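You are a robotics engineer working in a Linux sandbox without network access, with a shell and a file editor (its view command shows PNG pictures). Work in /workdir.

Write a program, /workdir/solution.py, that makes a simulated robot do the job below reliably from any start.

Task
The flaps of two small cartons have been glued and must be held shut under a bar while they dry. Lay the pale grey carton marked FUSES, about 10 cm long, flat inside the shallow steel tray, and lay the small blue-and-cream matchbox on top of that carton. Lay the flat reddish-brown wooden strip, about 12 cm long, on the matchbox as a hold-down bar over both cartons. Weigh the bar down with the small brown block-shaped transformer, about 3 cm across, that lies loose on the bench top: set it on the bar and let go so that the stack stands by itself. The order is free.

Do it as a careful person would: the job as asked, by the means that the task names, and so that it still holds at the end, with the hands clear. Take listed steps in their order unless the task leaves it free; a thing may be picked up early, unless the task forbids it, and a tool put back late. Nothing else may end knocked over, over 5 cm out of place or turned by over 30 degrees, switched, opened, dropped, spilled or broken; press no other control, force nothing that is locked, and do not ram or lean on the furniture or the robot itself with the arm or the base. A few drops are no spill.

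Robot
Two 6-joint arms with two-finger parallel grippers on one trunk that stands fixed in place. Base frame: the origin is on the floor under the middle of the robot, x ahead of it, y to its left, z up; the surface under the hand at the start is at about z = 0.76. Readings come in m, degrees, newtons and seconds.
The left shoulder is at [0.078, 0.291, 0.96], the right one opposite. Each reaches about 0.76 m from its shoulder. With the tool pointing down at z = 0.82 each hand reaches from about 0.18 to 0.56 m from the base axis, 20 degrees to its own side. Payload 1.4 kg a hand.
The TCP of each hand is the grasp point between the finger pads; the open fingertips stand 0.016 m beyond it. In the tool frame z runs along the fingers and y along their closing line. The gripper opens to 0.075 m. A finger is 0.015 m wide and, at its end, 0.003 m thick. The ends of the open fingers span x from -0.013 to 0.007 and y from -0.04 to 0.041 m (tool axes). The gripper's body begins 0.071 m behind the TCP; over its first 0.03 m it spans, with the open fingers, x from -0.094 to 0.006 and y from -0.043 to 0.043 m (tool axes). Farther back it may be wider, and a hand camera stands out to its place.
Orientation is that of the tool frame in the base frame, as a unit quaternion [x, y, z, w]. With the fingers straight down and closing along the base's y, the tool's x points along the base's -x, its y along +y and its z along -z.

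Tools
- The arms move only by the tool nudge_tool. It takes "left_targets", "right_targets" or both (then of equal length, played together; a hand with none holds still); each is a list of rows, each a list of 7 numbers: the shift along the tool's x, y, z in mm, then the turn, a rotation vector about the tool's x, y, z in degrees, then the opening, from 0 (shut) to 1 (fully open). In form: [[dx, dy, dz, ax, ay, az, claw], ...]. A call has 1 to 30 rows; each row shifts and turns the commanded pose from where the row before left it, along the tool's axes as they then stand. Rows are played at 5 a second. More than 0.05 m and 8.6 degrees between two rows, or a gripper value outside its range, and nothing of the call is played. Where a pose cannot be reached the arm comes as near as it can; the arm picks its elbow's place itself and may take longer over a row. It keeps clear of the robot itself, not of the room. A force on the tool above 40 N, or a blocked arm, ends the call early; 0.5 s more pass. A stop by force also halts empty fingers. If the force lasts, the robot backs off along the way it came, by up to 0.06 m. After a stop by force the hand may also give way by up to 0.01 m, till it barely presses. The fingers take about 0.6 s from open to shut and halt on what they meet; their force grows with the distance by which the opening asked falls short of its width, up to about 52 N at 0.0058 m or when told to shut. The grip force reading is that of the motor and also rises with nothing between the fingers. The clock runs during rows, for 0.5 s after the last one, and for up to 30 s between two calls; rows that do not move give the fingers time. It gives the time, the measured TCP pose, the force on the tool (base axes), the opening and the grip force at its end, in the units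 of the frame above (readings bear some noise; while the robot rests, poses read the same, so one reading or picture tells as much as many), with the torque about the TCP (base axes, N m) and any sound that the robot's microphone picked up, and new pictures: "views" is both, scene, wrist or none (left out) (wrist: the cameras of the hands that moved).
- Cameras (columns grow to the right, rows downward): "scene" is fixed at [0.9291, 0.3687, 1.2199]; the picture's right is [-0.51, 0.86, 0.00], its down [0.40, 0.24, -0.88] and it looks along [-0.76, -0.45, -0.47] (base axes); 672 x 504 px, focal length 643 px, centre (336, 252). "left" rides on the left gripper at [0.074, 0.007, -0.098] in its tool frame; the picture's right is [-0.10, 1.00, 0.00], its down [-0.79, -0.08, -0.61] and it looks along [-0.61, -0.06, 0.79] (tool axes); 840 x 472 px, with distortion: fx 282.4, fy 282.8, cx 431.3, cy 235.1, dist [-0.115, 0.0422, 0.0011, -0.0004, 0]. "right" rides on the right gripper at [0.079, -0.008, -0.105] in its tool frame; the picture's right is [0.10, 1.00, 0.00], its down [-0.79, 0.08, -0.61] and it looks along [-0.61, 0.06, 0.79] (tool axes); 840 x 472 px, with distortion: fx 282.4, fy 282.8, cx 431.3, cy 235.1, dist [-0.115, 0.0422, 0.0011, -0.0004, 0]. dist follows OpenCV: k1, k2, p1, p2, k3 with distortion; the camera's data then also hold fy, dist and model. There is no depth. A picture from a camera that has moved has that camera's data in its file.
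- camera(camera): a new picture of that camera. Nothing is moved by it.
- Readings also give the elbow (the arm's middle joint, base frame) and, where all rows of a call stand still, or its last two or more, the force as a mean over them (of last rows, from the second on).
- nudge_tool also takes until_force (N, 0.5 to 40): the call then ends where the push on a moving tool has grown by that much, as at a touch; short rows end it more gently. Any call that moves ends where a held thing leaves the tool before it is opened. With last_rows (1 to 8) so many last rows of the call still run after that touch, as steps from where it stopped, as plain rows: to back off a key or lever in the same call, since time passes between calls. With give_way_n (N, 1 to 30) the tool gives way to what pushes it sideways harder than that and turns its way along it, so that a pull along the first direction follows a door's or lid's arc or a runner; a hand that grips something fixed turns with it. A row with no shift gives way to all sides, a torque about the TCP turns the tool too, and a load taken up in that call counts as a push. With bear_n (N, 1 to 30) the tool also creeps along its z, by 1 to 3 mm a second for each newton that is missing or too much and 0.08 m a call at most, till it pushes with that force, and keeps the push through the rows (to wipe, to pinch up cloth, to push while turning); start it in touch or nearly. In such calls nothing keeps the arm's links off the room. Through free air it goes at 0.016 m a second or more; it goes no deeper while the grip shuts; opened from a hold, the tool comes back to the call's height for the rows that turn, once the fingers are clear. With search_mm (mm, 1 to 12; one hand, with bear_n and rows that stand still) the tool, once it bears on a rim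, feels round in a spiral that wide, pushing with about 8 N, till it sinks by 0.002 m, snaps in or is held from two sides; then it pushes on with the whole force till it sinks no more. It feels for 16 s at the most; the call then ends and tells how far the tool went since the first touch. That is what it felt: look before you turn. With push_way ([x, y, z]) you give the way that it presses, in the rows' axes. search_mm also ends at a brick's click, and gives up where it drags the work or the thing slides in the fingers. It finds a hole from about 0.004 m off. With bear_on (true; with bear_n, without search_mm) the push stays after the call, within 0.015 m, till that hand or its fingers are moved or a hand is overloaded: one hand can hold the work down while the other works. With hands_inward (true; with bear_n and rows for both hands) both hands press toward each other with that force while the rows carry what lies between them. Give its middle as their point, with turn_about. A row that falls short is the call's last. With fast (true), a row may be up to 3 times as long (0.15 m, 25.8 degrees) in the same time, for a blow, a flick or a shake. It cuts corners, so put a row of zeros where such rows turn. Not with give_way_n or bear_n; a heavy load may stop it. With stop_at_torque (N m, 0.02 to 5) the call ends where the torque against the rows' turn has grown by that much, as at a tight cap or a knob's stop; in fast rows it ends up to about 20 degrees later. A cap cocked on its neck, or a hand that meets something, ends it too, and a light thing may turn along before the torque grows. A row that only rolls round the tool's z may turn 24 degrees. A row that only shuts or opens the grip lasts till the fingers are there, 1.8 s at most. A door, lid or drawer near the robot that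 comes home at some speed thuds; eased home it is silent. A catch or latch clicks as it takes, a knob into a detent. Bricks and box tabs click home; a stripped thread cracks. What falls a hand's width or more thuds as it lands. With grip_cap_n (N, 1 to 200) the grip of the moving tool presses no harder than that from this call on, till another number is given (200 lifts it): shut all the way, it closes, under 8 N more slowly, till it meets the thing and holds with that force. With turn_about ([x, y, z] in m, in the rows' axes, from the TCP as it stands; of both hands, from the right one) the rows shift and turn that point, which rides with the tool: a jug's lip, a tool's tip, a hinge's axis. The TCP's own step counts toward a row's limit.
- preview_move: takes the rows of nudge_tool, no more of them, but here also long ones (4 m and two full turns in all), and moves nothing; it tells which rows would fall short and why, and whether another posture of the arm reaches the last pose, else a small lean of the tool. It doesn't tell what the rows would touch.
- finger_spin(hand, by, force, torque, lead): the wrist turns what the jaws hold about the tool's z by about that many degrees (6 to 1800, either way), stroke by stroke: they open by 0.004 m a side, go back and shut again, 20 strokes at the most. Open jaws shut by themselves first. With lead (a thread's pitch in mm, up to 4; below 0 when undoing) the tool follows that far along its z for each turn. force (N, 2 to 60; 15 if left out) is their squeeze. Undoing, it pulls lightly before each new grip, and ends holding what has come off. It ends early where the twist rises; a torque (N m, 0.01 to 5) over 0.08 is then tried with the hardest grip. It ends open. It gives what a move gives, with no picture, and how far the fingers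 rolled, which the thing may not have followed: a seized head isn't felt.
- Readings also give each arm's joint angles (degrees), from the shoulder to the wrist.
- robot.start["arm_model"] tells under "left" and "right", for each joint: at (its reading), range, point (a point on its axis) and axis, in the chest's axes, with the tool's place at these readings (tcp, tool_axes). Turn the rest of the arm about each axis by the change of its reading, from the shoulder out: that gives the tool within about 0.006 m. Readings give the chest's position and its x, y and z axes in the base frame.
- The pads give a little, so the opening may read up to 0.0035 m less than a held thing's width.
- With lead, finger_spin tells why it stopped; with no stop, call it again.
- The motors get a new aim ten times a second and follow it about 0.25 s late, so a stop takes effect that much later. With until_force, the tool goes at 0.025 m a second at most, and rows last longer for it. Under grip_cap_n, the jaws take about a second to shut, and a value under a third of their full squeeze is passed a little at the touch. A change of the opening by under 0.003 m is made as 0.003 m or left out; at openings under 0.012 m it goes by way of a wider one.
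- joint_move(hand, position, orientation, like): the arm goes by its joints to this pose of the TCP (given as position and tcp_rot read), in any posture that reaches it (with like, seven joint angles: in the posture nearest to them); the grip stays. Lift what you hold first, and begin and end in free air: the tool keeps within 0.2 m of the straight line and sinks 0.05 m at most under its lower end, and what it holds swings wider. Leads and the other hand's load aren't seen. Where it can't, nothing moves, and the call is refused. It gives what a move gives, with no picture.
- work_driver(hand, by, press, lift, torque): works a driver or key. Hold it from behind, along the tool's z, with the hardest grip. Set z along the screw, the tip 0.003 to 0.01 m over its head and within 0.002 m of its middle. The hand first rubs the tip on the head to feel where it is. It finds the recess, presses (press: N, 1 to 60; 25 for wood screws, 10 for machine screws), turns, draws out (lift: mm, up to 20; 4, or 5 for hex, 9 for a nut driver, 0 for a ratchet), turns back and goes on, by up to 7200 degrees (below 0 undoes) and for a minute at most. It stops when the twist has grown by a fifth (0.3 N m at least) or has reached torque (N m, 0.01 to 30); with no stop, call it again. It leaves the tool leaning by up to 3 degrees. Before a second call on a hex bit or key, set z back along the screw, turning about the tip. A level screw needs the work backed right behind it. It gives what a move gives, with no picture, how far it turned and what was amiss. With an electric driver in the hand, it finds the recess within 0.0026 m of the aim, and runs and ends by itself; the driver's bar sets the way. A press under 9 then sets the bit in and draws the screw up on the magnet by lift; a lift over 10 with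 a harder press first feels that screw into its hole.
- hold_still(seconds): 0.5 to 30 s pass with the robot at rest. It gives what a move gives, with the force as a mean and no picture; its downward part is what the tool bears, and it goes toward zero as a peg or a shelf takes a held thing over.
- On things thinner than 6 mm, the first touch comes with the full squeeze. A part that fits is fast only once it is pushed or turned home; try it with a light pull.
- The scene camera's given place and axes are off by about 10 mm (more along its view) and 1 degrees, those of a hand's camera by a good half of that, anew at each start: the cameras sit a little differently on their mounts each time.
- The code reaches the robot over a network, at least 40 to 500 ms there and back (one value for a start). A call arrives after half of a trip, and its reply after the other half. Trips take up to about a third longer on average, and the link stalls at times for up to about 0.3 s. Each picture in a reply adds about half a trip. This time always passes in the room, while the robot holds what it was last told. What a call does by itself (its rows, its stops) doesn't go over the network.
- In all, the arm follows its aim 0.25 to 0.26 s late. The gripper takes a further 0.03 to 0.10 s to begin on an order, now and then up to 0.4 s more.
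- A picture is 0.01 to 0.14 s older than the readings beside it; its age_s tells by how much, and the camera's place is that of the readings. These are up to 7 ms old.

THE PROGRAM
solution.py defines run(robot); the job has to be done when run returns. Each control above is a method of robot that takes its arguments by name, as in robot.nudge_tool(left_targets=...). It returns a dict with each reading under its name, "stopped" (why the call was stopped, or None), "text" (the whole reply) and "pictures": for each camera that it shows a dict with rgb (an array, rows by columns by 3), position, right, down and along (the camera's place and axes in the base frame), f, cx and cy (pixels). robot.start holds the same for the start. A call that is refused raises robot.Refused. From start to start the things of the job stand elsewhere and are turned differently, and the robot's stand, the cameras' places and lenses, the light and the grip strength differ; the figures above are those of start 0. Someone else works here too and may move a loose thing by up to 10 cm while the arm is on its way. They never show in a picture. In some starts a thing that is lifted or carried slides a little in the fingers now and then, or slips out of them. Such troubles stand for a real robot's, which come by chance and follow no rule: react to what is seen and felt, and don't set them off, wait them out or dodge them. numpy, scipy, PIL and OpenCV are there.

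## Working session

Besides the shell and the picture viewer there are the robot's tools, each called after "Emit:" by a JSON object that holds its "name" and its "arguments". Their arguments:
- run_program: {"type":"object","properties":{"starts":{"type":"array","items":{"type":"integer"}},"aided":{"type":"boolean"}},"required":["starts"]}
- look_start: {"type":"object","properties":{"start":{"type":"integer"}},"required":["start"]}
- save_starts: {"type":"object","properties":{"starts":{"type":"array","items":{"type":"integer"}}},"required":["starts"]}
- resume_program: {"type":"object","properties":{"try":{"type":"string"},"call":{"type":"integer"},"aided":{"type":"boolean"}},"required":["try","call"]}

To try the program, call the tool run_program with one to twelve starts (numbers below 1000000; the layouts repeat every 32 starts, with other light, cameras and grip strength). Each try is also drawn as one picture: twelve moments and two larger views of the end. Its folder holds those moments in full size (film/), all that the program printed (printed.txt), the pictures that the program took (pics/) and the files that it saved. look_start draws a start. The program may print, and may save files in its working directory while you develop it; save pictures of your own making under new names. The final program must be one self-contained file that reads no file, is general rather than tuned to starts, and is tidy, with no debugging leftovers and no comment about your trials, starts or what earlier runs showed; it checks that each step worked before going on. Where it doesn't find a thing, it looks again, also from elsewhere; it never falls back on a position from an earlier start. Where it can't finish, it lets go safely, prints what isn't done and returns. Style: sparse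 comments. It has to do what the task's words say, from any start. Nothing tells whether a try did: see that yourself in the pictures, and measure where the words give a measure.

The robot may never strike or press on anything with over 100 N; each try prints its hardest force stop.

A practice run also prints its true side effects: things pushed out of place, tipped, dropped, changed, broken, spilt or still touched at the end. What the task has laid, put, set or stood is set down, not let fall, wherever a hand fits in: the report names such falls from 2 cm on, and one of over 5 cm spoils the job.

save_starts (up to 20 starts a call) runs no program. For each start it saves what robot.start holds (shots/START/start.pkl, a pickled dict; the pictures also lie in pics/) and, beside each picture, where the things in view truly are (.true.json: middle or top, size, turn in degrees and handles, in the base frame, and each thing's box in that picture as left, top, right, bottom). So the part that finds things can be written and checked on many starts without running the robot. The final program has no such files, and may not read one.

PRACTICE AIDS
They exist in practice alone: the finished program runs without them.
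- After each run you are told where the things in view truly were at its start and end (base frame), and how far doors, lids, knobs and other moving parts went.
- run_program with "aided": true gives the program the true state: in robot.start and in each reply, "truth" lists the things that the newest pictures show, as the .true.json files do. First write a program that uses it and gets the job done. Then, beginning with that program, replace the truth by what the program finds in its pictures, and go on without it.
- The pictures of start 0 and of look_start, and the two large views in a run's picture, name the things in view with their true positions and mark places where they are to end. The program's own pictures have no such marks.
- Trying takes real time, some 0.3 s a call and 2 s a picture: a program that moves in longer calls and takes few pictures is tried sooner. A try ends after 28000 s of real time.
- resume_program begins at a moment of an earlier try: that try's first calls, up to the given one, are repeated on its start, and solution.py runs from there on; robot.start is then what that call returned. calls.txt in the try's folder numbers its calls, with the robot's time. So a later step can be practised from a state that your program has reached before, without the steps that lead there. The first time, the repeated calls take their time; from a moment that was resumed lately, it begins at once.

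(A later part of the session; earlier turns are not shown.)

```bash
cd /workdir; ls; wc -l src/*.py dev/*.py solution.py; cat build.sh; cat src/a_geom.py src/b_arm.py
```

```text
build.sh
dev
out
pics
runs
shots
solution.py
src
start0
   155 src/a_geom.py
   191 src/b_arm.py
   258 src/c_see.py
   140 src/d_plan.py
   359 src/e_belief.py
   295 src/f_job.py
    56 dev/aided_main.py
   519 dev/aided_solution.py
    18 dev/base.py
    28 dev/col.py
    41 dev/collect.py
    15 dev/crops.py
    36 dev/fit_colours.py
    61 dev/fit_finger.py
    15 dev/fric_main.py
    59 dev/hook.py
    55 dev/kin.py
    19 dev/kin0.py
    35 dev/lab.py
    17 dev/mont.py
    11 dev/showcam.py
    24 dev/stat1.py
    15 dev/summ.py
     8 dev/t_fing0.py
    11 dev/t_job0.py
    13 dev/t_kin.py
     6 dev/t_m.py
    10 dev/t_park_main.py
    19 dev/t_plan.py
    33 dev/t_seek.py
    14 dev/tri.py
    80 dev/truecam.py
  1467 solution.py
  4083 total
#!/bin/bash
cd /workdir; : > solution.py
for f in src/*.py; do [ -s solution.py ] && printf '\n\n' >> solution.py; cat $f >> solution.py; done
for h in "$@"; do cat dev/$h.py >> solution.py; done
python -c "import ast;ast.parse(open('solution.py').read())"; wc -l solution.py
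"""Stack the fuse carton, matchbox, wooden strip and transformer in the steel tray."""
import collections
import itertools

import cv2
import numpy as np
from scipy.optimize import least_squares
from scipy.spatial.transform import Rotation

BENCH = 0.76
DEG = np.pi / 180
SIZES = {"tray": (0.13, 0.09, 0.02), "carton": (0.105, 0.06, 0.03), "matchbox": (0.05, 0.036, 0.014),
         "strip": (0.12, 0.03, 0.012), "transformer": (0.036, 0.026, 0.018)}
STACK = ["tray", "carton", "matchbox", "strip", "transformer"]
TRAY_WALL, TRAY_FLOOR = 0.003, 0.004


class Upset(Exception):
    """A step did not go as planned."""


class Unfinished(Exception):
    """The job cannot be finished."""


# ---------------------------------------------------------------- geometry

def turn(axis, angle):
    angle = np.asarray(angle, float)
    i, j = (axis + 1) % 3, (axis + 2) % 3
    m = np.zeros(angle.shape + (3, 3))
    m[..., axis, axis] = 1
    m[..., i, i] = m[..., j, j] = np.cos(angle)
    m[..., j, i] = np.sin(angle)
    m[..., i, j] = -np.sin(angle)
    return m


def pose(rot=np.eye(3), pos=np.zeros(3)):
    rot, pos = np.asarray(rot, float), np.asarray(pos, float)
    m = np.zeros(np.broadcast_shapes(rot.shape[:-2], pos.shape[:-1]) + (4, 4))
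    m[..., :3, :3], m[..., :3, 3], m[..., 3, 3] = rot, pos, 1
    return m


def inverse(m):
    rot = np.swapaxes(m[..., :3, :3], -1, -2)
    return pose(rot, -(rot @ m[..., :3, 3:])[..., 0])


def carry(m, points):
    return points @ np.swapaxes(m[..., :3, :3], -1, -2) + m[..., None, :3, 3]


def shifted(m, by):
    return pose(m[..., :3, :3], m[..., :3, 3] + by)


def raised(m, height):
    return shifted(m, np.multiply.outer(height, [0, 0, 1.0]))


def stepped(m, step):
    """Pose m after a shift and a turn (rotation vector) in its own axes."""
    return m @ pose(Rotation.from_rotvec(step[..., 3:]).as_matrix(), step[..., :3])


def step_between(a, b):
    m = inverse(a) @ b
    return np.r_[m[:3, 3], Rotation.from_matrix(m[:3, :3]).as_rotvec()]


def step_change(m):
    """Turns a small step in some frame into the same step in the frame m, given in that one."""
    back = m[:3, :3].T
    return np.block([[back, back @ np.cross(m[:3, 3], np.eye(3))], [np.zeros((3, 3)), back]])


def unit(v):
    return v / (np.linalg.norm(v, axis=-1, keepdims=True) + 1e-12)


def wrap(angle, period=2 * np.pi):
    return (angle + period / 2) % period - period / 2


def heading(m):
    return np.arctan2(m[..., 1, 0], m[..., 0, 0])


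def box_distance(points, where, size):
    q = np.abs((points - where[:3, 3]) @ where[:3, :3]) - np.asarray(size) / 2
    return np.linalg.norm(np.maximum(q, 0), axis=-1) + np.minimum(q.max(-1), 0)


def box_points(size, spacing=0.015):
    axes = [np.linspace(-s / 2, s / 2, max(2, int(s / spacing) + 1)) for s in size]
    return np.stack(np.meshgrid(*axes, indexing="ij"), -1).reshape(-1, 3)


def behind(points, where, size):
    """Which points a box hides from a camera at the origin."""
    eye = inverse(where)[:3, 3]
    rays = points @ where[:3, :3] + 1e-12
    a, b = ((side * np.asarray(size) / 2 - eye) / rays for side in (-1, 1))
    enter, leave = np.minimum(a, b).max(-1), np.maximum(a, b).min(-1)
    return (enter < leave) & (enter < 1) & (leave > 0)


# ---------------------------------------------------------------- arm and hand

DOWN = np.diag([-1.0, 1.0, -1.0])
UPPER, FORE, FORE_BEND = 0.264, np.hypot(0.245, 0.06), np.arctan2(0.06, 0.245)
SHOULDER_OUT, WRIST_LINK = 0.02, 0.074
WRIST_TO_TCP = np.array([0.044, 0.0, 0.1663])
JOINT_LOW = np.array([-140, -88, 22, -88, -88, -118]) * DEG
JOINT_HIGH = np.array([140, 118, 175, 88, 88, 118]) * DEG
FULL_GAP = 0.075


def tool_axes(yaw, lean):
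    """Fingers down, closing across `yaw`, leaning along it."""
    return turn(2, yaw) @ turn(1, -np.asarray(lean)) @ DOWN


def solve_joints(base, tcp):
    """Joint angles for TCP poses, and how far the elbow is from being stretched."""
    w = tcp[..., :3, 3] - tcp[..., :3, :3] @ WRIST_TO_TCP - base
    swing = np.arctan2(w[..., 1], w[..., 0])
    rot = turn(2, -swing) @ tcp[..., :3, :3]
    pitch = np.arctan2(-rot[..., 2, 2], rot[..., 0, 2])
    side = np.arcsin(np.clip(rot[..., 1, 2], -1, 1))
    u = np.hypot(w[..., 0], w[..., 1]) - SHOULDER_OUT - WRIST_LINK * np.cos(pitch)
    v = w[..., 2] + WRIST_LINK * np.sin(pitch)
    bend = np.arccos(np.clip((u * u + v * v - UPPER ** 2 - FORE ** 2) / (2 * UPPER * FORE), -1, 1))
    lift = np.pi / 2 - np.arctan2(v, u) - np.arctan2(FORE * np.sin(bend), UPPER + FORE * np.cos(bend))
    elbow = bend + FORE_BEND
    rest = np.swapaxes(turn(1, pitch - np.pi / 2) @ turn(0, side) @ DOWN, -1, -2) @ rot
    q = np.stack([swing, lift, elbow, wrap(pitch - lift - elbow + np.pi / 2), side, heading(rest)], -1)
    return q, UPPER + FORE - np.hypot(u, v)


def arm_shape(base, q):
    """TCP poses for joint angles, and the elbow, forearm end and wrist points."""
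    swing, lift, elbow, flex, side, roll = np.moveaxis(q, -1, 0)
    plane = turn(2, swing)

    def link(length, from_upright):
        return length * (plane @ turn(1, from_upright))[..., 2]

    a = base + SHOULDER_OUT * plane[..., 0] + link(UPPER, lift)
    b = a + link(FORE, lift + elbow - FORE_BEND)
    c = b + link(WRIST_LINK, lift + elbow + flex)
    rot = plane @ turn(1, lift + elbow + flex - np.pi) @ turn(0, side) @ DOWN @ turn(2, roll)
    return pose(rot, c + rot @ WRIST_TO_TCP), np.stack([a, b, c], -2)
# Finger outline in the tool frame: z, front x, back x, inner y and outer y beyond the half gap.
FINGER = np.array([
    [16.0, 5.3, -3.0, 0.0, 3.4],
    [6.0, 6.6, -13.9, 0.2, 4.2],
    [-10.0, 5.9, -28.8, 1.1, 7.6],
    [-32.0, 5.9, -48.7, 2.5, 16.9],
    [-54.0, 7.1, -67.4, 3.4, 24.5],
    [-71.0, 7.0, -94.0, 4.0, 27.0]]) / 1000
PAD = np.array([-0.002, 0.0, 0.009])
FRICTION = np.array([0.2, 0.8, 0.45, 0.35, 0.3, 0.3]) * DEG
PARKED = np.array([15, -20, 75, 45, 0, 0]) * DEG
TUCKED = np.array([0, -30, 105, 85, 0, 0]) * DEG
GRIP_FORCE = 25


def finger_points(gap, levels):
    """Corners of both fingers at the given tool z: finger, level, corner, xyz."""
    front, back, inner, outer = (np.interp(-levels, -FINGER[:, 0], FINGER[:, i]) for i in range(1, 5))
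    x = np.stack([front, front, back, back], -1)
    y = np.stack([inner, outer, outer, inner], -1) + gap / 2
    z = np.repeat(levels[:, None], 4, 1)
    return np.stack([np.stack([x, sign * y, z], -1) for sign in (-1, 1)])


def hand_balls(gap):
    """The hand as points with radii, in the tool frame."""
    fingers = finger_points(gap, np.array([16, 8, 0, -10, -20, -32, -44, -56, -71]) / 1000).reshape(-1, 3)
    body = [[x, y, -0.086, 0.018] for x in (-0.008, -0.08) for y in (-0.03, 0.0, 0.03)]
    body += [[-0.044, 0, -0.13, 0.034], [0.04, 0, -0.115, 0.012], [0.085, 0, -0.112, 0.021]]
    return np.vstack([np.c_[fingers, np.zeros(len(fingers))], body])


class Arm:
    """One arm, with the pose it was last told and the pose it reads."""

    def __init__(self, rig, name):
        self.rig, self.name = rig, name
        self.side = 1 if name == "left" else -1
        self.base = np.array([0.06, 0.3 * self.side, 0.96])
        self.told = self.read
        self.claw = min(1.0, self.gap / FULL_GAP)
        self.parked = False

    @property
    def read(self):
        state = self.rig.state
        return pose(Rotation.from_quat(state[self.name + "_tcp_rot"]).as_matrix(), state[self.name + "_position"])

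    @property
    def gap(self):
        return self.rig.state[self.name + "_finger_gap"]

    def joints(self, tcp):
        return solve_joints(self.base, tcp)[0]

    def tcp(self, q):
        return arm_shape(self.base, q)[0]

    def margins(self, tcp):
        q, slack = solve_joints(self.base, tcp)
        return slack, np.minimum(q - JOINT_LOW, JOINT_HIGH - q).min(-1)

    def within_reach(self, tcp, stiff=0.05):
        """The nearest pose that the joints allow; `stiff` is the shift in m that is as bad as a radian of turn."""
        q = self.joints(tcp)
        low, high = JOINT_LOW + 1.5 * DEG, JOINT_HIGH - 1.5 * DEG
        if np.all((q > low) & (q < high)):
            return tcp
        weights = np.repeat([1, stiff], 3) * 1000
        fit = least_squares(lambda q: step_between(tcp, self.tcp(q)) * weights,
                            np.clip(q, low + 1e-3, high - 1e-3), bounds=(low, high), max_nfev=25)
        return self.tcp(fit.x)

    def above(self, tcp, height):
        return self.within_reach(raised(tcp, height), 0.2)

    def line(self, start, end, step=0.024, angle=6.5 * DEG):
        """Poses from start to end, evenly spaced in the joints."""
        q0, q1 = self.joints(start), self.joints(end)
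        for n in range(1, 120):
            path = self.tcp(q0 + np.linspace(0, 1, n + 1)[:, None] * (q1 - q0))
            moves = inverse(path[:-1]) @ path[1:]
            if (np.linalg.norm(moves[:, :3, 3], axis=1).max() <= step
                    and Rotation.from_matrix(moves[:, :3, :3]).magnitude().max() <= angle):
                break
        return list(path[1:])

    def play(self, path, **options):
        """Send the poses as rows."""
        for first in range(0, len(path), 30):
            rows, last = [], self.told
            for target in path[first:first + 30]:
                step = step_between(last, target)
                rows.append([*map(float, step[:3] * 1000), *map(float, step[3:] / DEG), float(self.claw)])
                last = target
            reply = self.rig.call("nudge_tool", **{self.name + "_targets": rows}, **options)
            trouble = reply["stopped"] or ("out of reach" in reply["text"] and "out of reach")
            self.told = self.read if trouble else last
            if trouble:
                raise Upset(f"the {self.name} arm stopped: {trouble}")

    def go(self, *stations, step=0.024):
        """Move through the stations and come to rest near the last."""
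        self.parked = False
        path, last = [], self.told
        for station in stations:
            path += self.line(last, station, step)
            last = station
        self.play(path + [last])

    def arrive(self, target, stations=(), again=False):
        """Come to the target with every joint turning the way it will turn on a further descent.

        The joints' friction then leaves the same lag each time, and a second arrival takes it out.
        """
        self.parked = False
        goal = self.joints(target)
        way = np.where(goal - self.joints(raised(target, 0.004)) < -1e-6, -1.0, 1.0)
        lead = self.joints(self.told) - self.joints(self.read) if again else way * FRICTION
        lead = np.clip(lead, -2 * FRICTION, 2 * FRICTION)
        above = self.joints(self.above(target, 0.006))
        end, via = (self.tcp(np.clip(q, JOINT_LOW, JOINT_HIGH))
                    for q in (goal + lead, above - way * FRICTION * [1.5, 1, 1, 1, 1.5, 1.5]))
        path, last = [], self.told
        for station in (*stations, via):
            path += self.line(last, station)
            last = station
        self.play(path + [via] + self.line(via, end, 0.003) + [end])

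    def descend(self, target, beyond=0.0):
        """Sink straight to the target, and up to `beyond` past it; True if something stopped the hand."""
        floor = target[2, 3] - beyond
        q = self.joints(target)
        way = np.sign(q - self.joints(raised(target, 0.004)))
        usual = abs(target[2, 3] - self.tcp(q + way * FRICTION)[2, 3])
        least_lag = self.read[2, 3] - self.told[2, 3]
        for _ in range(40):
            height = self.read[2, 3]
            if height < floor + 0.0007:
                return False
            drop = min(max(0.003, min(0.008, height - target[2, 3] - 0.004)), max(height - floor, 0.0015))
            aside = np.clip(0.5 * (target - self.read)[:2, 3], -drop / 3, drop / 3)
            end = shifted(self.told, [*aside, -drop])
            self.play(self.line(self.told, end, 0.002) + [end])
            lag = self.read[2, 3] - self.told[2, 3]
            least_lag = min(lag, least_lag + 0.0005)
            expected = self.read[2, 3] < target[2, 3] + 0.003
            if height - self.read[2, 3] < 0.4 * drop and lag > (least_lag + 0.004 if expected else 1.4 * usual + 0.007):
                return True
        return True

    def relax(self):
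        """Drop the lead, so that the arm stays put and presses on nothing."""
        self.play(self.line(self.told, self.read, 0.008))

    def set_gap(self, gap, rows=1, **options):
        self.claw = float(np.clip(gap / FULL_GAP, 0, 1))
        self.play([self.told] * rows, **options)

    def park(self):
        """Fold the arm up high, out of the other arm's way and the cameras' view."""
        if self.parked:
            return
        q = self.joints(self.read)
        inward = PARKED * [-self.side, 1, 1, 1, 1, 1]
        stations = []
        if self.read[2, 3] < 0.94:
            stations.append(self.above(self.read, 0.94 - self.read[2, 3]))
        if -self.side * q[0] < PARKED[0]:
            stations.append(self.tcp(np.r_[q[0], TUCKED[1:]]))
        self.go(*stations, self.tcp(np.r_[q[0], inward[1:]]), self.tcp(inward), step=0.04)
        if np.linalg.norm((self.read - self.told)[:3, 3]) > 0.05:
            raise Upset(f"the {self.name} arm did not get out of the way")
        self.parked = True


class Rig:
    """The robot with its newest readings."""

    def __init__(self, robot):
        self.robot = robot
        self.state = dict(robot.start)
        self.arms = [Arm(self, "left"), Arm(self, "right")]

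    def call(self, control, **arguments):
        reply = getattr(self.robot, control)(**arguments)
        self.state.update(reply)
        return reply

    def picture(self, camera):
        return self.call("camera", camera=camera)["pictures"][camera]
```

```bash
cd /workdir; cat src/c_see.py src/d_plan.py
```

```text
# ---------------------------------------------------------------- pictures

# Colours as log brightness, pinkness and yellowness, all against the bench: share, mean, spread.
COLOURS = {
    "tray": [
        (0.090, -0.79, -0.002, -0.03, 0.31, 0.012, 0.067), (0.034, -0.13, -0.011, -0.14, 0.26, 0.008, 0.036),
        (0.029, -0.79, 0.030, -0.15, 0.46, 0.031, 0.073)],
    "carton": [
        (0.104, 0.09, 0.041, -0.19, 0.25, 0.013, 0.056), (0.051, -0.65, 0.057, -0.14, 0.33, 0.022, 0.067)],
    "matchbox": [
        (0.031, 0.27, -0.024, -0.11, 0.19, 0.009, 0.025), (0.040, -1.01, 0.222, 0.11, 0.29, 0.057, 0.109),
        (0.059, 0.02, -0.134, -0.32, 0.27, 0.034, 0.066), (0.025, -0.30, -0.006, 0.05, 0.44, 0.023, 0.103)],
    "strip": [
        (0.030, -0.71, 0.091, 0.38, 0.25, 0.024, 0.089), (0.141, -0.01, 0.085, 0.21, 0.25, 0.024, 0.070)],
    "transformer": [
        (0.007, -1.56, 0.013, 0.19, 0.23, 0.017, 0.097), (0.026, -0.99, 0.115, 0.25, 0.31, 0.039, 0.112),
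        (0.096, -0.66, 0.027, -0.03, 0.31, 0.014, 0.062)],
    "bench": [
        (0.092, -0.13, 0.005, 0.03, 0.17, 0.007, 0.035), (0.084, 0.10, -0.002, -0.01, 0.13, 0.006, 0.028)],
    "other": [
        (0.053, -0.78, 0.005, -0.02, 0.72, 0.019, 0.141), (0.008, -0.51, -0.068, 0.37, 0.61, 0.115, 0.375)]}
GRAIN = np.array([0.16, 0.016, 0.05], np.float32)
WORK_MIDDLE = np.array([0.5, -0.08, BENCH])


def blur(image, sigma):
    return cv2.GaussianBlur(image, (0, 0), sigma)


def look_up(image, pixels):
    flat = pixels.reshape(-1, 2).astype(np.float32)
    rows = np.resize(flat, (len(flat) // 1024 + 1, 1024, 2))
    values = cv2.remap(image, rows, None, cv2.INTER_LINEAR).reshape(rows.size // 2, -1)
    return values[:len(flat)].reshape(*pixels.shape[:-1], -1)


class View:
    """A picture with its lens and the maps that things are matched against."""

    def __init__(self, picture):
        self.stated = pose(np.array([picture["right"], picture["down"], picture["along"]]).T, picture["position"])
        self.focal = np.array([picture["f"], picture.get("fy", picture["f"])], np.float32)
        self.centre = np.array([picture["cx"], picture["cy"]], np.float32)
        self.bend = [float(k) for k in picture.get("dist", np.zeros(4))[:4]]
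        r, g, b = np.moveaxis(np.log(np.asarray(picture["rgb"], np.float32)[..., :3] + 6), -1, 0)
        yellow = (r + g) / 2 - b
        self.colour = np.dstack([(r + g + b) / 3, blur(r - g - 0.44 * yellow, 0.8), blur(yellow, 0.8)])
        self.free = np.ones(r.shape, np.float32)
        self.shares = self.ridges = None

    def project(self, points):
        """Pixels of points given in the camera's frame."""
        depth = np.maximum(points[..., 2], 0.01)
        x, y = points[..., 0] / depth, points[..., 1] / depth
        k1, k2, p1, p2 = self.bend
        r = np.minimum(x * x + y * y, 4)
        k = 1 + r * (k1 + k2 * r) + 2 * (p1 * y + p2 * x)
        return np.stack([x * k + p2 * r, y * k + p1 * r], -1) * self.focal + self.centre

    def cover(self, points, margin, mask=None):
        """Blank out the convex body with these corners."""
        mask = self.free if mask is None else mask
        a, b = np.triu_indices(len(points), 1)
        between = points[a] + np.linspace(0, 1, 4)[:, None, None] * (points[b] - points[a])
        hull = cv2.convexHull(self.project(between.reshape(-1, 3)).round().astype(np.int32))
        cv2.fillConvexPoly(mask, hull, 0)
        cv2.polylines(mask, [hull], True, 0, int(2 * margin + 1))

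    def bench_colour(self, camera):
        """The commonest colour where the bench should be, and the share of the picture that has it."""
        rows, columns = np.mgrid[4:self.free.shape[0]:8, 4:self.free.shape[1]:8].reshape(2, -1)
        rays = np.c_[(np.c_[columns, rows] - self.centre) / self.focal, np.ones(len(rows))] @ camera[:3, :3].T
        spots = camera[:3, 3] + rays * ((BENCH - camera[2, 3]) / np.minimum(rays[:, 2], -1e-3))[:, None]
        on = (np.linalg.norm(spots - WORK_MIDDLE, axis=1) < 0.3) & (self.free[rows, columns] > 0)
        colours = self.colour[rows, columns][on]
        colours = colours[colours[:, 0] > 4.1]
        if len(colours) < 50:
            return np.array([4.7, 0.03, 0.33], np.float32), 0.0
        near = np.exp(-0.5 * (((colours[::len(colours) // 60 + 1, None] - colours) / GRAIN) ** 2).sum(-1))
        weights = near[near.sum(1).argmax()]
        for _ in range(6):
            middle = weights @ colours / weights.sum()
            weights = np.exp(-0.5 * (((colours - middle) / (GRAIN * [2, 1, 1])) ** 2).sum(-1))
        return middle.astype(np.float32), weights.sum() / len(rows)

    def interpret(self, bench):
        """Work out each pixel's chance of being each thing, and the way its edge runs."""
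        colour = blur(self.colour, 0.8) - bench
        likely = {}
        for name, blobs in COLOURS.items():
            likely[name] = 1e-12
            for share, *rest in blobs:
                mean, spread = np.float32(rest[:3]), np.float32(rest[3:])
                off = ((colour - mean) / spread) ** 2 @ np.ones(3, np.float32)
                likely[name] = likely[name] + np.float32(share / spread.prod()) * np.exp(-0.5 * np.minimum(off, 60))
        total = sum(likely.values())
        self.shares = {name: value / total for name, value in likely.items()}
        dx, dy = (cv2.Sobel(colour / GRAIN, -1, *order, scale=1 / 8) for order in ((1, 0), (0, 1)))
        xx, yy, xy = (blur((a * b) @ np.ones(3, np.float32), 1.0) for a, b in ((dx, dx), (dy, dy), (dx, dy)))
        self.ridges = np.dstack([xx - yy, 2 * xy]) / (xx + yy + 0.25)[..., None]


def rails(rings, count, trim=0.0):
    """Samples along the lengthwise edges of a loft: point, half a step along, and both faces' normals."""
    along, across = np.diff(rings, axis=0), np.roll(rings, -1, 1) - rings
    normals = unit(np.cross(across[:-1] + across[1:], along + np.roll(along, -1, 1)))
    outward = rings + across / 2 - rings.mean(1, keepdims=True)
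    normals *= np.sign((normals * outward[1:]).sum(-1, keepdims=True))
    shares = trim + (1 - 2 * trim) * (np.arange(count) + 0.5)[:, None, None, None] / count
    parts = np.broadcast_arrays(rings[:-1] + shares * along, along * (0.5 - trim) / count,
                                normals, np.roll(normals, 1, 1))
    return np.stack(parts, -2).reshape(-1, 4, 3)


def box_edges(size, spacing, corner):
    edges = []
    for axis, length in enumerate(size):
        rings = np.array([[[end, -1, -1], [end, 1, -1], [end, 1, 1], [end, -1, 1]] for end in (-1, 1)])
        trim = min(corner / length, 0.2)
        edges.append(rails(np.roll(rings, axis, -1) * np.array(size) / 2, max(1, round(length / spacing)), trim))
    return np.concatenate(edges)


def finger_edges(gap):
    return np.concatenate([rails(rings, 3) for rings in finger_points(gap, np.array([14, 6, -10, -32, -50]) / 1000)])


def facing(normals, points):
    """Cosines between the normals and the way to the camera."""
    return -(normals * unit(points)).sum(-1)


def edge_lines(view, edges, where, rounding=0.0):
    """The edges in view: their picks, pixels, half steps, outward normals, and pixels per step of the pose."""
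    points = carry(where, edges[:, 0])
    along, first, second = np.moveaxis(edges[:, 1:] @ where[:3, :3].T, 1, 0)
    most, least = np.sort([facing(first, points), facing(second, points)], 0)[::-1]
    outward = unit(np.cross(along, points))
    outward *= np.sign((outward * (first + second)).sum(-1, keepdims=True))
    rim = least < 0.06
    points = points + rounding * (np.where(rim[:, None], outward, unit(first + second)) - first - second)
    pixels = view.project(points)
    steps = view.project(points + along) - pixels
    normals = unit(steps[:, ::-1] * [1, -1])
    normals *= np.sign((normals * (view.project(points + 0.001 * outward) - pixels)).sum(-1, keepdims=True))
    pull = np.stack([(normals * (view.project(points + 1e-4 * axis) - pixels)).sum(-1) / 1e-4
                     for axis in where[:3, :3].T], -1)
    shown = (most > 0.06) & (points[:, 2] > 0.03) & (np.linalg.norm(steps, axis=1) > 1.0)
    return shown, rim, points, pixels, steps, normals, np.c_[pull, np.cross(edges[:, 0], pull)]


def edge_strength(view, pixels, steps, normals, reach, bright_line):
    """How strong an edge is at each half pixel to either side of where it is expected."""
    offsets = np.arange(-reach - 2, reach + 2.1, 0.5)
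    grid = (pixels[:, None, None] + offsets[:, None, None] * normals[:, None, None]
            + np.linspace(-0.85, 0.85, 7)[:, None] * steps[:, None, None])
    profile = look_up(view.colour, grid).mean(2) / GRAIN
    step = (profile[:, 6:-2] - profile[:, 2:-6]) / 2
    line = profile[:, 4:-4, 0] - np.maximum(profile[:, 8:, 0], profile[:, :-8, 0])
    strength = np.linalg.norm(step, axis=-1) + bright_line[:, None] * np.maximum(line, 0)
    return offsets[4:-4], strength, step[..., 0]


def nearest_peaks(offsets, strength, expected, width):
    """Per edge the offset and strength of the peak that best suits the expected offset."""
    left, middle, right = strength[:, :-2], strength[:, 1:-1], strength[:, 2:]
    places = offsets[1:-1] + 0.25 * (right - left) / np.maximum(2 * middle - left - right, 1e-6)
    merit = np.where((middle > left) & (middle >= right), middle, 0)
    best = (merit * np.exp(-0.5 * np.minimum(((places - expected[:, None]) / width) ** 2, 60))).argmax(1)
    rows = np.arange(len(best))
    return np.clip(places[rows, best], offsets[0], offsets[-1]), merit[rows, best]


def fit_edges(view, edges, where, expected, spread, usable, rounding=0.0, bright_line=False, dark=False):
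    """Draw a pose onto the picture's edges. Returns it, what the edges tell of it, and how many agree."""
    precision = np.linalg.inv(spread)
    bright_line = np.broadcast_to(bright_line, len(edges))
    for width in (2.5, 1.5, 1.0):
        shown, rim, points, pixels, steps, normals, slope = edge_lines(view, edges, where, rounding)
        pick = shown & usable(points) & (look_up(view.free, pixels)[:, 0] > 0.9)
        if pick.sum() < 3:
            return where, np.zeros((6, 6)), np.zeros(6), 0.0
        offsets, strength, rise = edge_strength(view, pixels[pick], steps[pick], normals[pick],
                                                round(2.4 * width) + 1, bright_line[pick])
        if dark:
            strength = np.where(rim[pick, None], np.maximum(rise, 0), np.abs(rise))
        slope, length = slope[pick], np.minimum(np.linalg.norm(steps[pick], axis=1) / 6, 1)
        drift, step = step_between(expected, where), np.zeros(6)
        for _ in range(4):
            found, merit = nearest_peaks(offsets, strength, slope @ step, width)
            agree = merit ** 2 / (merit ** 2 + 0.25) / (1 + ((found - slope @ step) / (0.8 * width)) ** 2)
            weighted = slope.T * agree * length
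            step = np.linalg.solve(precision + weighted @ slope, weighted @ found - precision @ drift)
        where = stepped(where, step)
    return where, weighted @ slope, weighted @ (found - slope @ step), agree @ length / length.sum()


def best_pose(rate, where, spread, chance, tries=1200):
    """The best rated pose among those that the spread allows."""
    root = np.linalg.cholesky(spread)
    draws = 1.3 * chance.standard_normal((tries, 6))
    draws[0] = 0
    for scatter in (0.5, 0.3, 0.15, 0.08, 0.0):
        merit = rate(stepped(where, draws @ root.T)) - 0.006 * (draws ** 2).sum(1)
        best = draws[np.argsort(-merit)[:16]]
        draws = np.r_[best, (best + scatter * chance.standard_normal((16, 16, 6))).reshape(-1, 6)]
    return stepped(where, root @ best[0])


class Shape:
    """A thing as samples on its edges and faces."""

    def __init__(self, name):
        self.name, size = name, np.array(SIZES[name])
        corner = 0.011 if name == "tray" else 0.002
        self.rounding = {"strip": 0.002, "tray": 0.001}.get(name, 0.0005)
        self.rough = box_edges(size, max(size[0] / 5, 0.012), corner)
        self.fine = box_edges(size, 0.011, corner)
        if name == "tray":
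            self.rough, self.fine = (e[e[:, 0, 2] > 0.49 * size[2]] for e in (self.rough, self.fine))
        self.bright_line = name == "tray"
        spots = []
        for axis, side in itertools.product(range(3), (-1, 1)):
            grid = np.unique(box_points(size * np.where(np.arange(3) == axis, 0, 0.72), size[0] / 5), axis=0)
            normal = side * np.eye(3)[axis]
            spots += [(p + normal * size / 2, normal * size.prod() / size[axis] / len(grid)) for p in grid]
        self.spots = np.array(spots)

    def rater(self, view, edges=slice(None), spots=slice(None)):
        """A function that rates poses in the camera's frame by colour inside and outside, and by edges."""
        own = np.dstack([view.shares[self.name], np.ones_like(view.free)]) * view.free[..., None]
        ridges = np.dstack([view.ridges, np.ones_like(view.free)]) * view.free[..., None]
        edges, spots = self.rough[edges].astype(np.float32), self.spots[spots].astype(np.float32)

        def mean(values, weights):
            total = (values * weights[..., None]).sum(1)
            return total[:, 0] / (total[:, 1] + 0.1 * weights.sum(1) + 1e-9), total[:, 1] / (weights.sum(1) + 1e-9)

        def rate(poses, parts=False):
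            poses = poses.astype(np.float32)
            eye = inverse(poses)[:, None, :3, 3].astype(np.float32)
            pixels = view.project(carry(poses, edges[:, 0]))
            steps = view.project(carry(poses, edges[:, 0] + edges[:, 1])) - pixels
            length = np.hypot(steps[..., 0], steps[..., 1]) + 1e-6
            normals = steps[..., ::-1] * np.float32([1, -1]) / length[..., None]
            normals *= np.sign((normals * (pixels - view.project(poses[:, None, :3, 3]))).sum(-1, keepdims=True))
            first, second = (((eye - edges[:, 0]) * edges[:, k]).sum(-1) > 0 for k in (2, 3))
            nx, ny = np.moveaxis(normals, -1, 0)
            cos, sin, free = np.moveaxis(look_up(ridges, pixels), -1, 0)
            edge, seen = mean(np.stack([cos * (nx * nx - ny * ny) + 2 * sin * nx * ny, free], -1),
                              length * (first | second))
            margin = np.maximum(2.5, 0.003 * view.focal[0] / poses[:, 2, 3])[:, None, None]
            outside = mean(look_up(own, pixels + margin * normals), length * (first ^ second))[0]
            area = np.maximum((unit(eye - spots[:, 0]) * spots[:, 1]).sum(-1), 0)
            inside = mean(look_up(own, view.project(carry(poses, spots[:, 0]))), area)[0]
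            return (inside, outside, edge, seen) if parts else inside - 0.7 * outside + edge

        return rate
# ---------------------------------------------------------------- planning

SHOULDER_PLATE = (pose(pos=[0.0, 0.0, 0.828]), (0.325, 0.88, 0.07))
TALL_SIDE = (pose(turn(2, -12 * DEG), [0.47, -0.62, 0.93]), (0.5, 0.5, 0.34))
CLUTTER_TOP = BENCH + 0.025
TIP_CLEARANCE, GRIP_DEPTH, JAW_ROOM = 0.003, 0.014, 0.011


def solids(name, where):
    """A thing as boxes."""
    x, y, z = SIZES[name]
    if name != "tray":
        return [(where, (x, y, z))]
    parts = [([0, 0, (TRAY_FLOOR - z) / 2], (x, y, TRAY_FLOOR))]
    for sign in (-1, 1):
        parts += [([sign * (x - TRAY_WALL) / 2, 0, 0], (TRAY_WALL, y, z)),
                  ([0, sign * (y - TRAY_WALL) / 2, 0], (x, TRAY_WALL, z))]
    return [(where @ pose(pos=offset), size) for offset, size in parts]


def clearances(arm, tcp, balls, boxes, floor=BENCH):
    """Per TCP pose: the room left to the boxes, to the floor and to the tall things at the side."""
    links = arm_shape(arm.base, arm.joints(tcp))[1]
    links = np.concatenate([links, (links[:, :1] + links[:, 1:2]) / 2], 1)
    points = np.concatenate([carry(tcp, balls[:, :3]), links], 1)
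    radii = np.r_[balls[:, 3], 0.05, 0.05, 0.06, 0.04]
    room = np.min([(box_distance(points, *box) - radii).min(-1) for box in [SHOULDER_PLATE, *boxes]], 0)
    return room, (points[..., 2] - radii).min(-1) - floor, (box_distance(points, *TALL_SIDE) - radii).min(-1)


def pose_cost(arm, tcp, gap, boxes, rise):
    """How awkward it is to work at these poses and to rise straight up from them."""
    slack, limit = np.minimum(arm.margins(tcp), arm.margins(raised(tcp, rise)))
    cost = 3 * np.exp(-np.maximum(slack, 0) / 0.012) + 3 * np.exp(-np.maximum(limit, 0) / (6 * DEG))
    cost[(slack < 0.003) | (limit < 2 * DEG)] = np.inf
    good = np.isfinite(cost)
    if good.any():
        balls = hand_balls(gap)
        room, _, side = clearances(arm, tcp[good], balls, boxes)
        body = clearances(arm, tcp[good], balls[balls[:, 2] < -0.04], boxes)
        body = np.minimum(body[0], body[1])
        extra = 4 * np.exp(-room / 0.003) + 6 * np.exp(-body / 0.008) + (np.maximum(0.03 - side, 0) / 0.025) ** 2
        cost[good] += np.where((room < 0) | (body < 0.002), np.inf, extra)
    return cost


def upright(where, size):
    """The same box with its axes renamed so that z points most nearly up."""
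    k = np.abs(where[2, :3]).argmax()
    order = [(k + 1) % 3, (k + 2) % 3, k]
    rot = where[:3, :3][:, order]
    if rot[2, 2] < 0:
        rot = rot * [1, -1, -1]
    return pose(rot, where[:3, 3]), np.array(size)[order]


def grasp_pose(where, size, yaw, lean):
    """TCP poses that put the pads on the middle of a box, the tips just clear of what it lies on."""
    rot = tool_axes(yaw, lean)
    tips = finger_points(0.0, np.array([FINGER[0, 0]])).reshape(-1, 3)
    lowest = (rot[..., 2, :] @ tips.T).min(-1)
    pos = where[:3, 3] - rot @ PAD
    pos[..., 2] = where[2, 3] + max(TIP_CLEARANCE - size[2] / 2, size[2] / 2 - GRIP_DEPTH) - lowest
    return pose(rot, pos)


def top_of(name, where):
    """The height of the face that bears other things."""
    height = upright(where, SIZES[name])[1][2]
    return where[2, 3] + (TRAY_FLOOR - height / 2 if name == "tray" else height / 2)


def twists(name):
    """The turns against its seat that a thing may be given, with their costs."""
    if name == "carton":
        angles = np.array([0, -4, 4, 180, 176, 184]) * DEG
        return angles, np.abs(wrap(angles, np.pi)) / (2 * DEG)
    angles = np.arange(0, 360, 15) * DEG
    off, square = np.abs(wrap(angles, np.pi)), np.abs(wrap(angles, np.pi / 2))
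    weight = {"matchbox": 1.5, "strip": 4.0, "transformer": 0.6}[name]
    return angles, weight * (np.sqrt(off) + (0 if name == "strip" else np.sqrt(square)))


def grasps(arms, frame, size, boxes):
    """Every way to take an upright box from above, as dicts with a cost."""
    leans = np.arange(-45, 51, 5) * DEG
    found = []
    for arm, quarter in itertools.product(arms, range(4)):
        width = size[1 - quarter % 2]
        if width > FULL_GAP - 0.01:
            continue
        tcp = grasp_pose(frame, size, np.full(len(leans), heading(frame) + quarter * np.pi / 2), leans)
        gaps = [min(FULL_GAP, width + 2 * room) for room in (JAW_ROOM, 0.007, 0.004)]
        costs = np.array([pose_cost(arm, tcp, gap, boxes, 0.015) + 1.2 * i for i, gap in enumerate(gaps)])
        for i, lean in enumerate(leans):
            cost = costs[:, i].min() + ((lean + 5 * DEG) / (25 * DEG)) ** 2 + 15 * width
            if np.isfinite(cost):
                found.append(dict(arm=arm, holds=inverse(tcp[i]) @ frame, width=width,
                                  gap=gaps[costs[:, i].argmin()], cost=cost))
    return found


def set_down(grasp, name, spot, boxes, turns):
    """The cheapest turn for a held thing at a spot, and its cost."""
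    angles, costs = turns
    tcp = spot @ pose(turn(2, angles)) @ inverse(grasp["holds"])
    costs = costs + pose_cost(grasp["arm"], tcp, grasp["width"] + 0.008, boxes, 0.03 if name == "carton" else 0.015)
    return angles[costs.argmin()], costs.min()


def best_grasp(options, name, spot, boxes, turns):
    """The grasp that is cheapest together with setting the thing down at the spot."""
    best, lowest = None, np.inf
    for option in sorted(options, key=lambda o: o["cost"]):
        if option["cost"] >= lowest:
            break
        cost = option["cost"] + set_down(option, name, spot, boxes, turns)[1]
        if cost < lowest:
            best, lowest = option, cost
    return best


def route(arm, goal, balls, boxes):
    """Stations of the lowest way to the goal that clears the bench and what lies on it."""
    start = arm.read
    best, lowest = [goal], np.inf
    heights = (0, 0.015, 0.03, 0.05, 0.08, 0.13)
    starts, goals = ({height: arm.above(end, height) for height in heights} for end in (start, goal))
    for first, second in sorted(itertools.product(heights, heights), key=sum):
        a, b = starts[first], goals[second]
        qa, qb = arm.joints(a), arm.joints(b)
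        path = arm.tcp(qa + np.linspace(0, 1, 24)[:, None] * (qb - qa))
        room, above, side = clearances(arm, path, balls, boxes, CLUTTER_TOP)
        lack = max(0.016 - min(room.min(), above.min()), 0) + 0.2 * max(min(side[0], side[-1], 0.03) - side.min(), 0)
        cost = first + second + 30 * lack
        if cost < lowest:
            best, lowest = [a] * bool(first) + [b] * bool(second) + [goal], cost
        if cost == first + second:
            break
    return best
```

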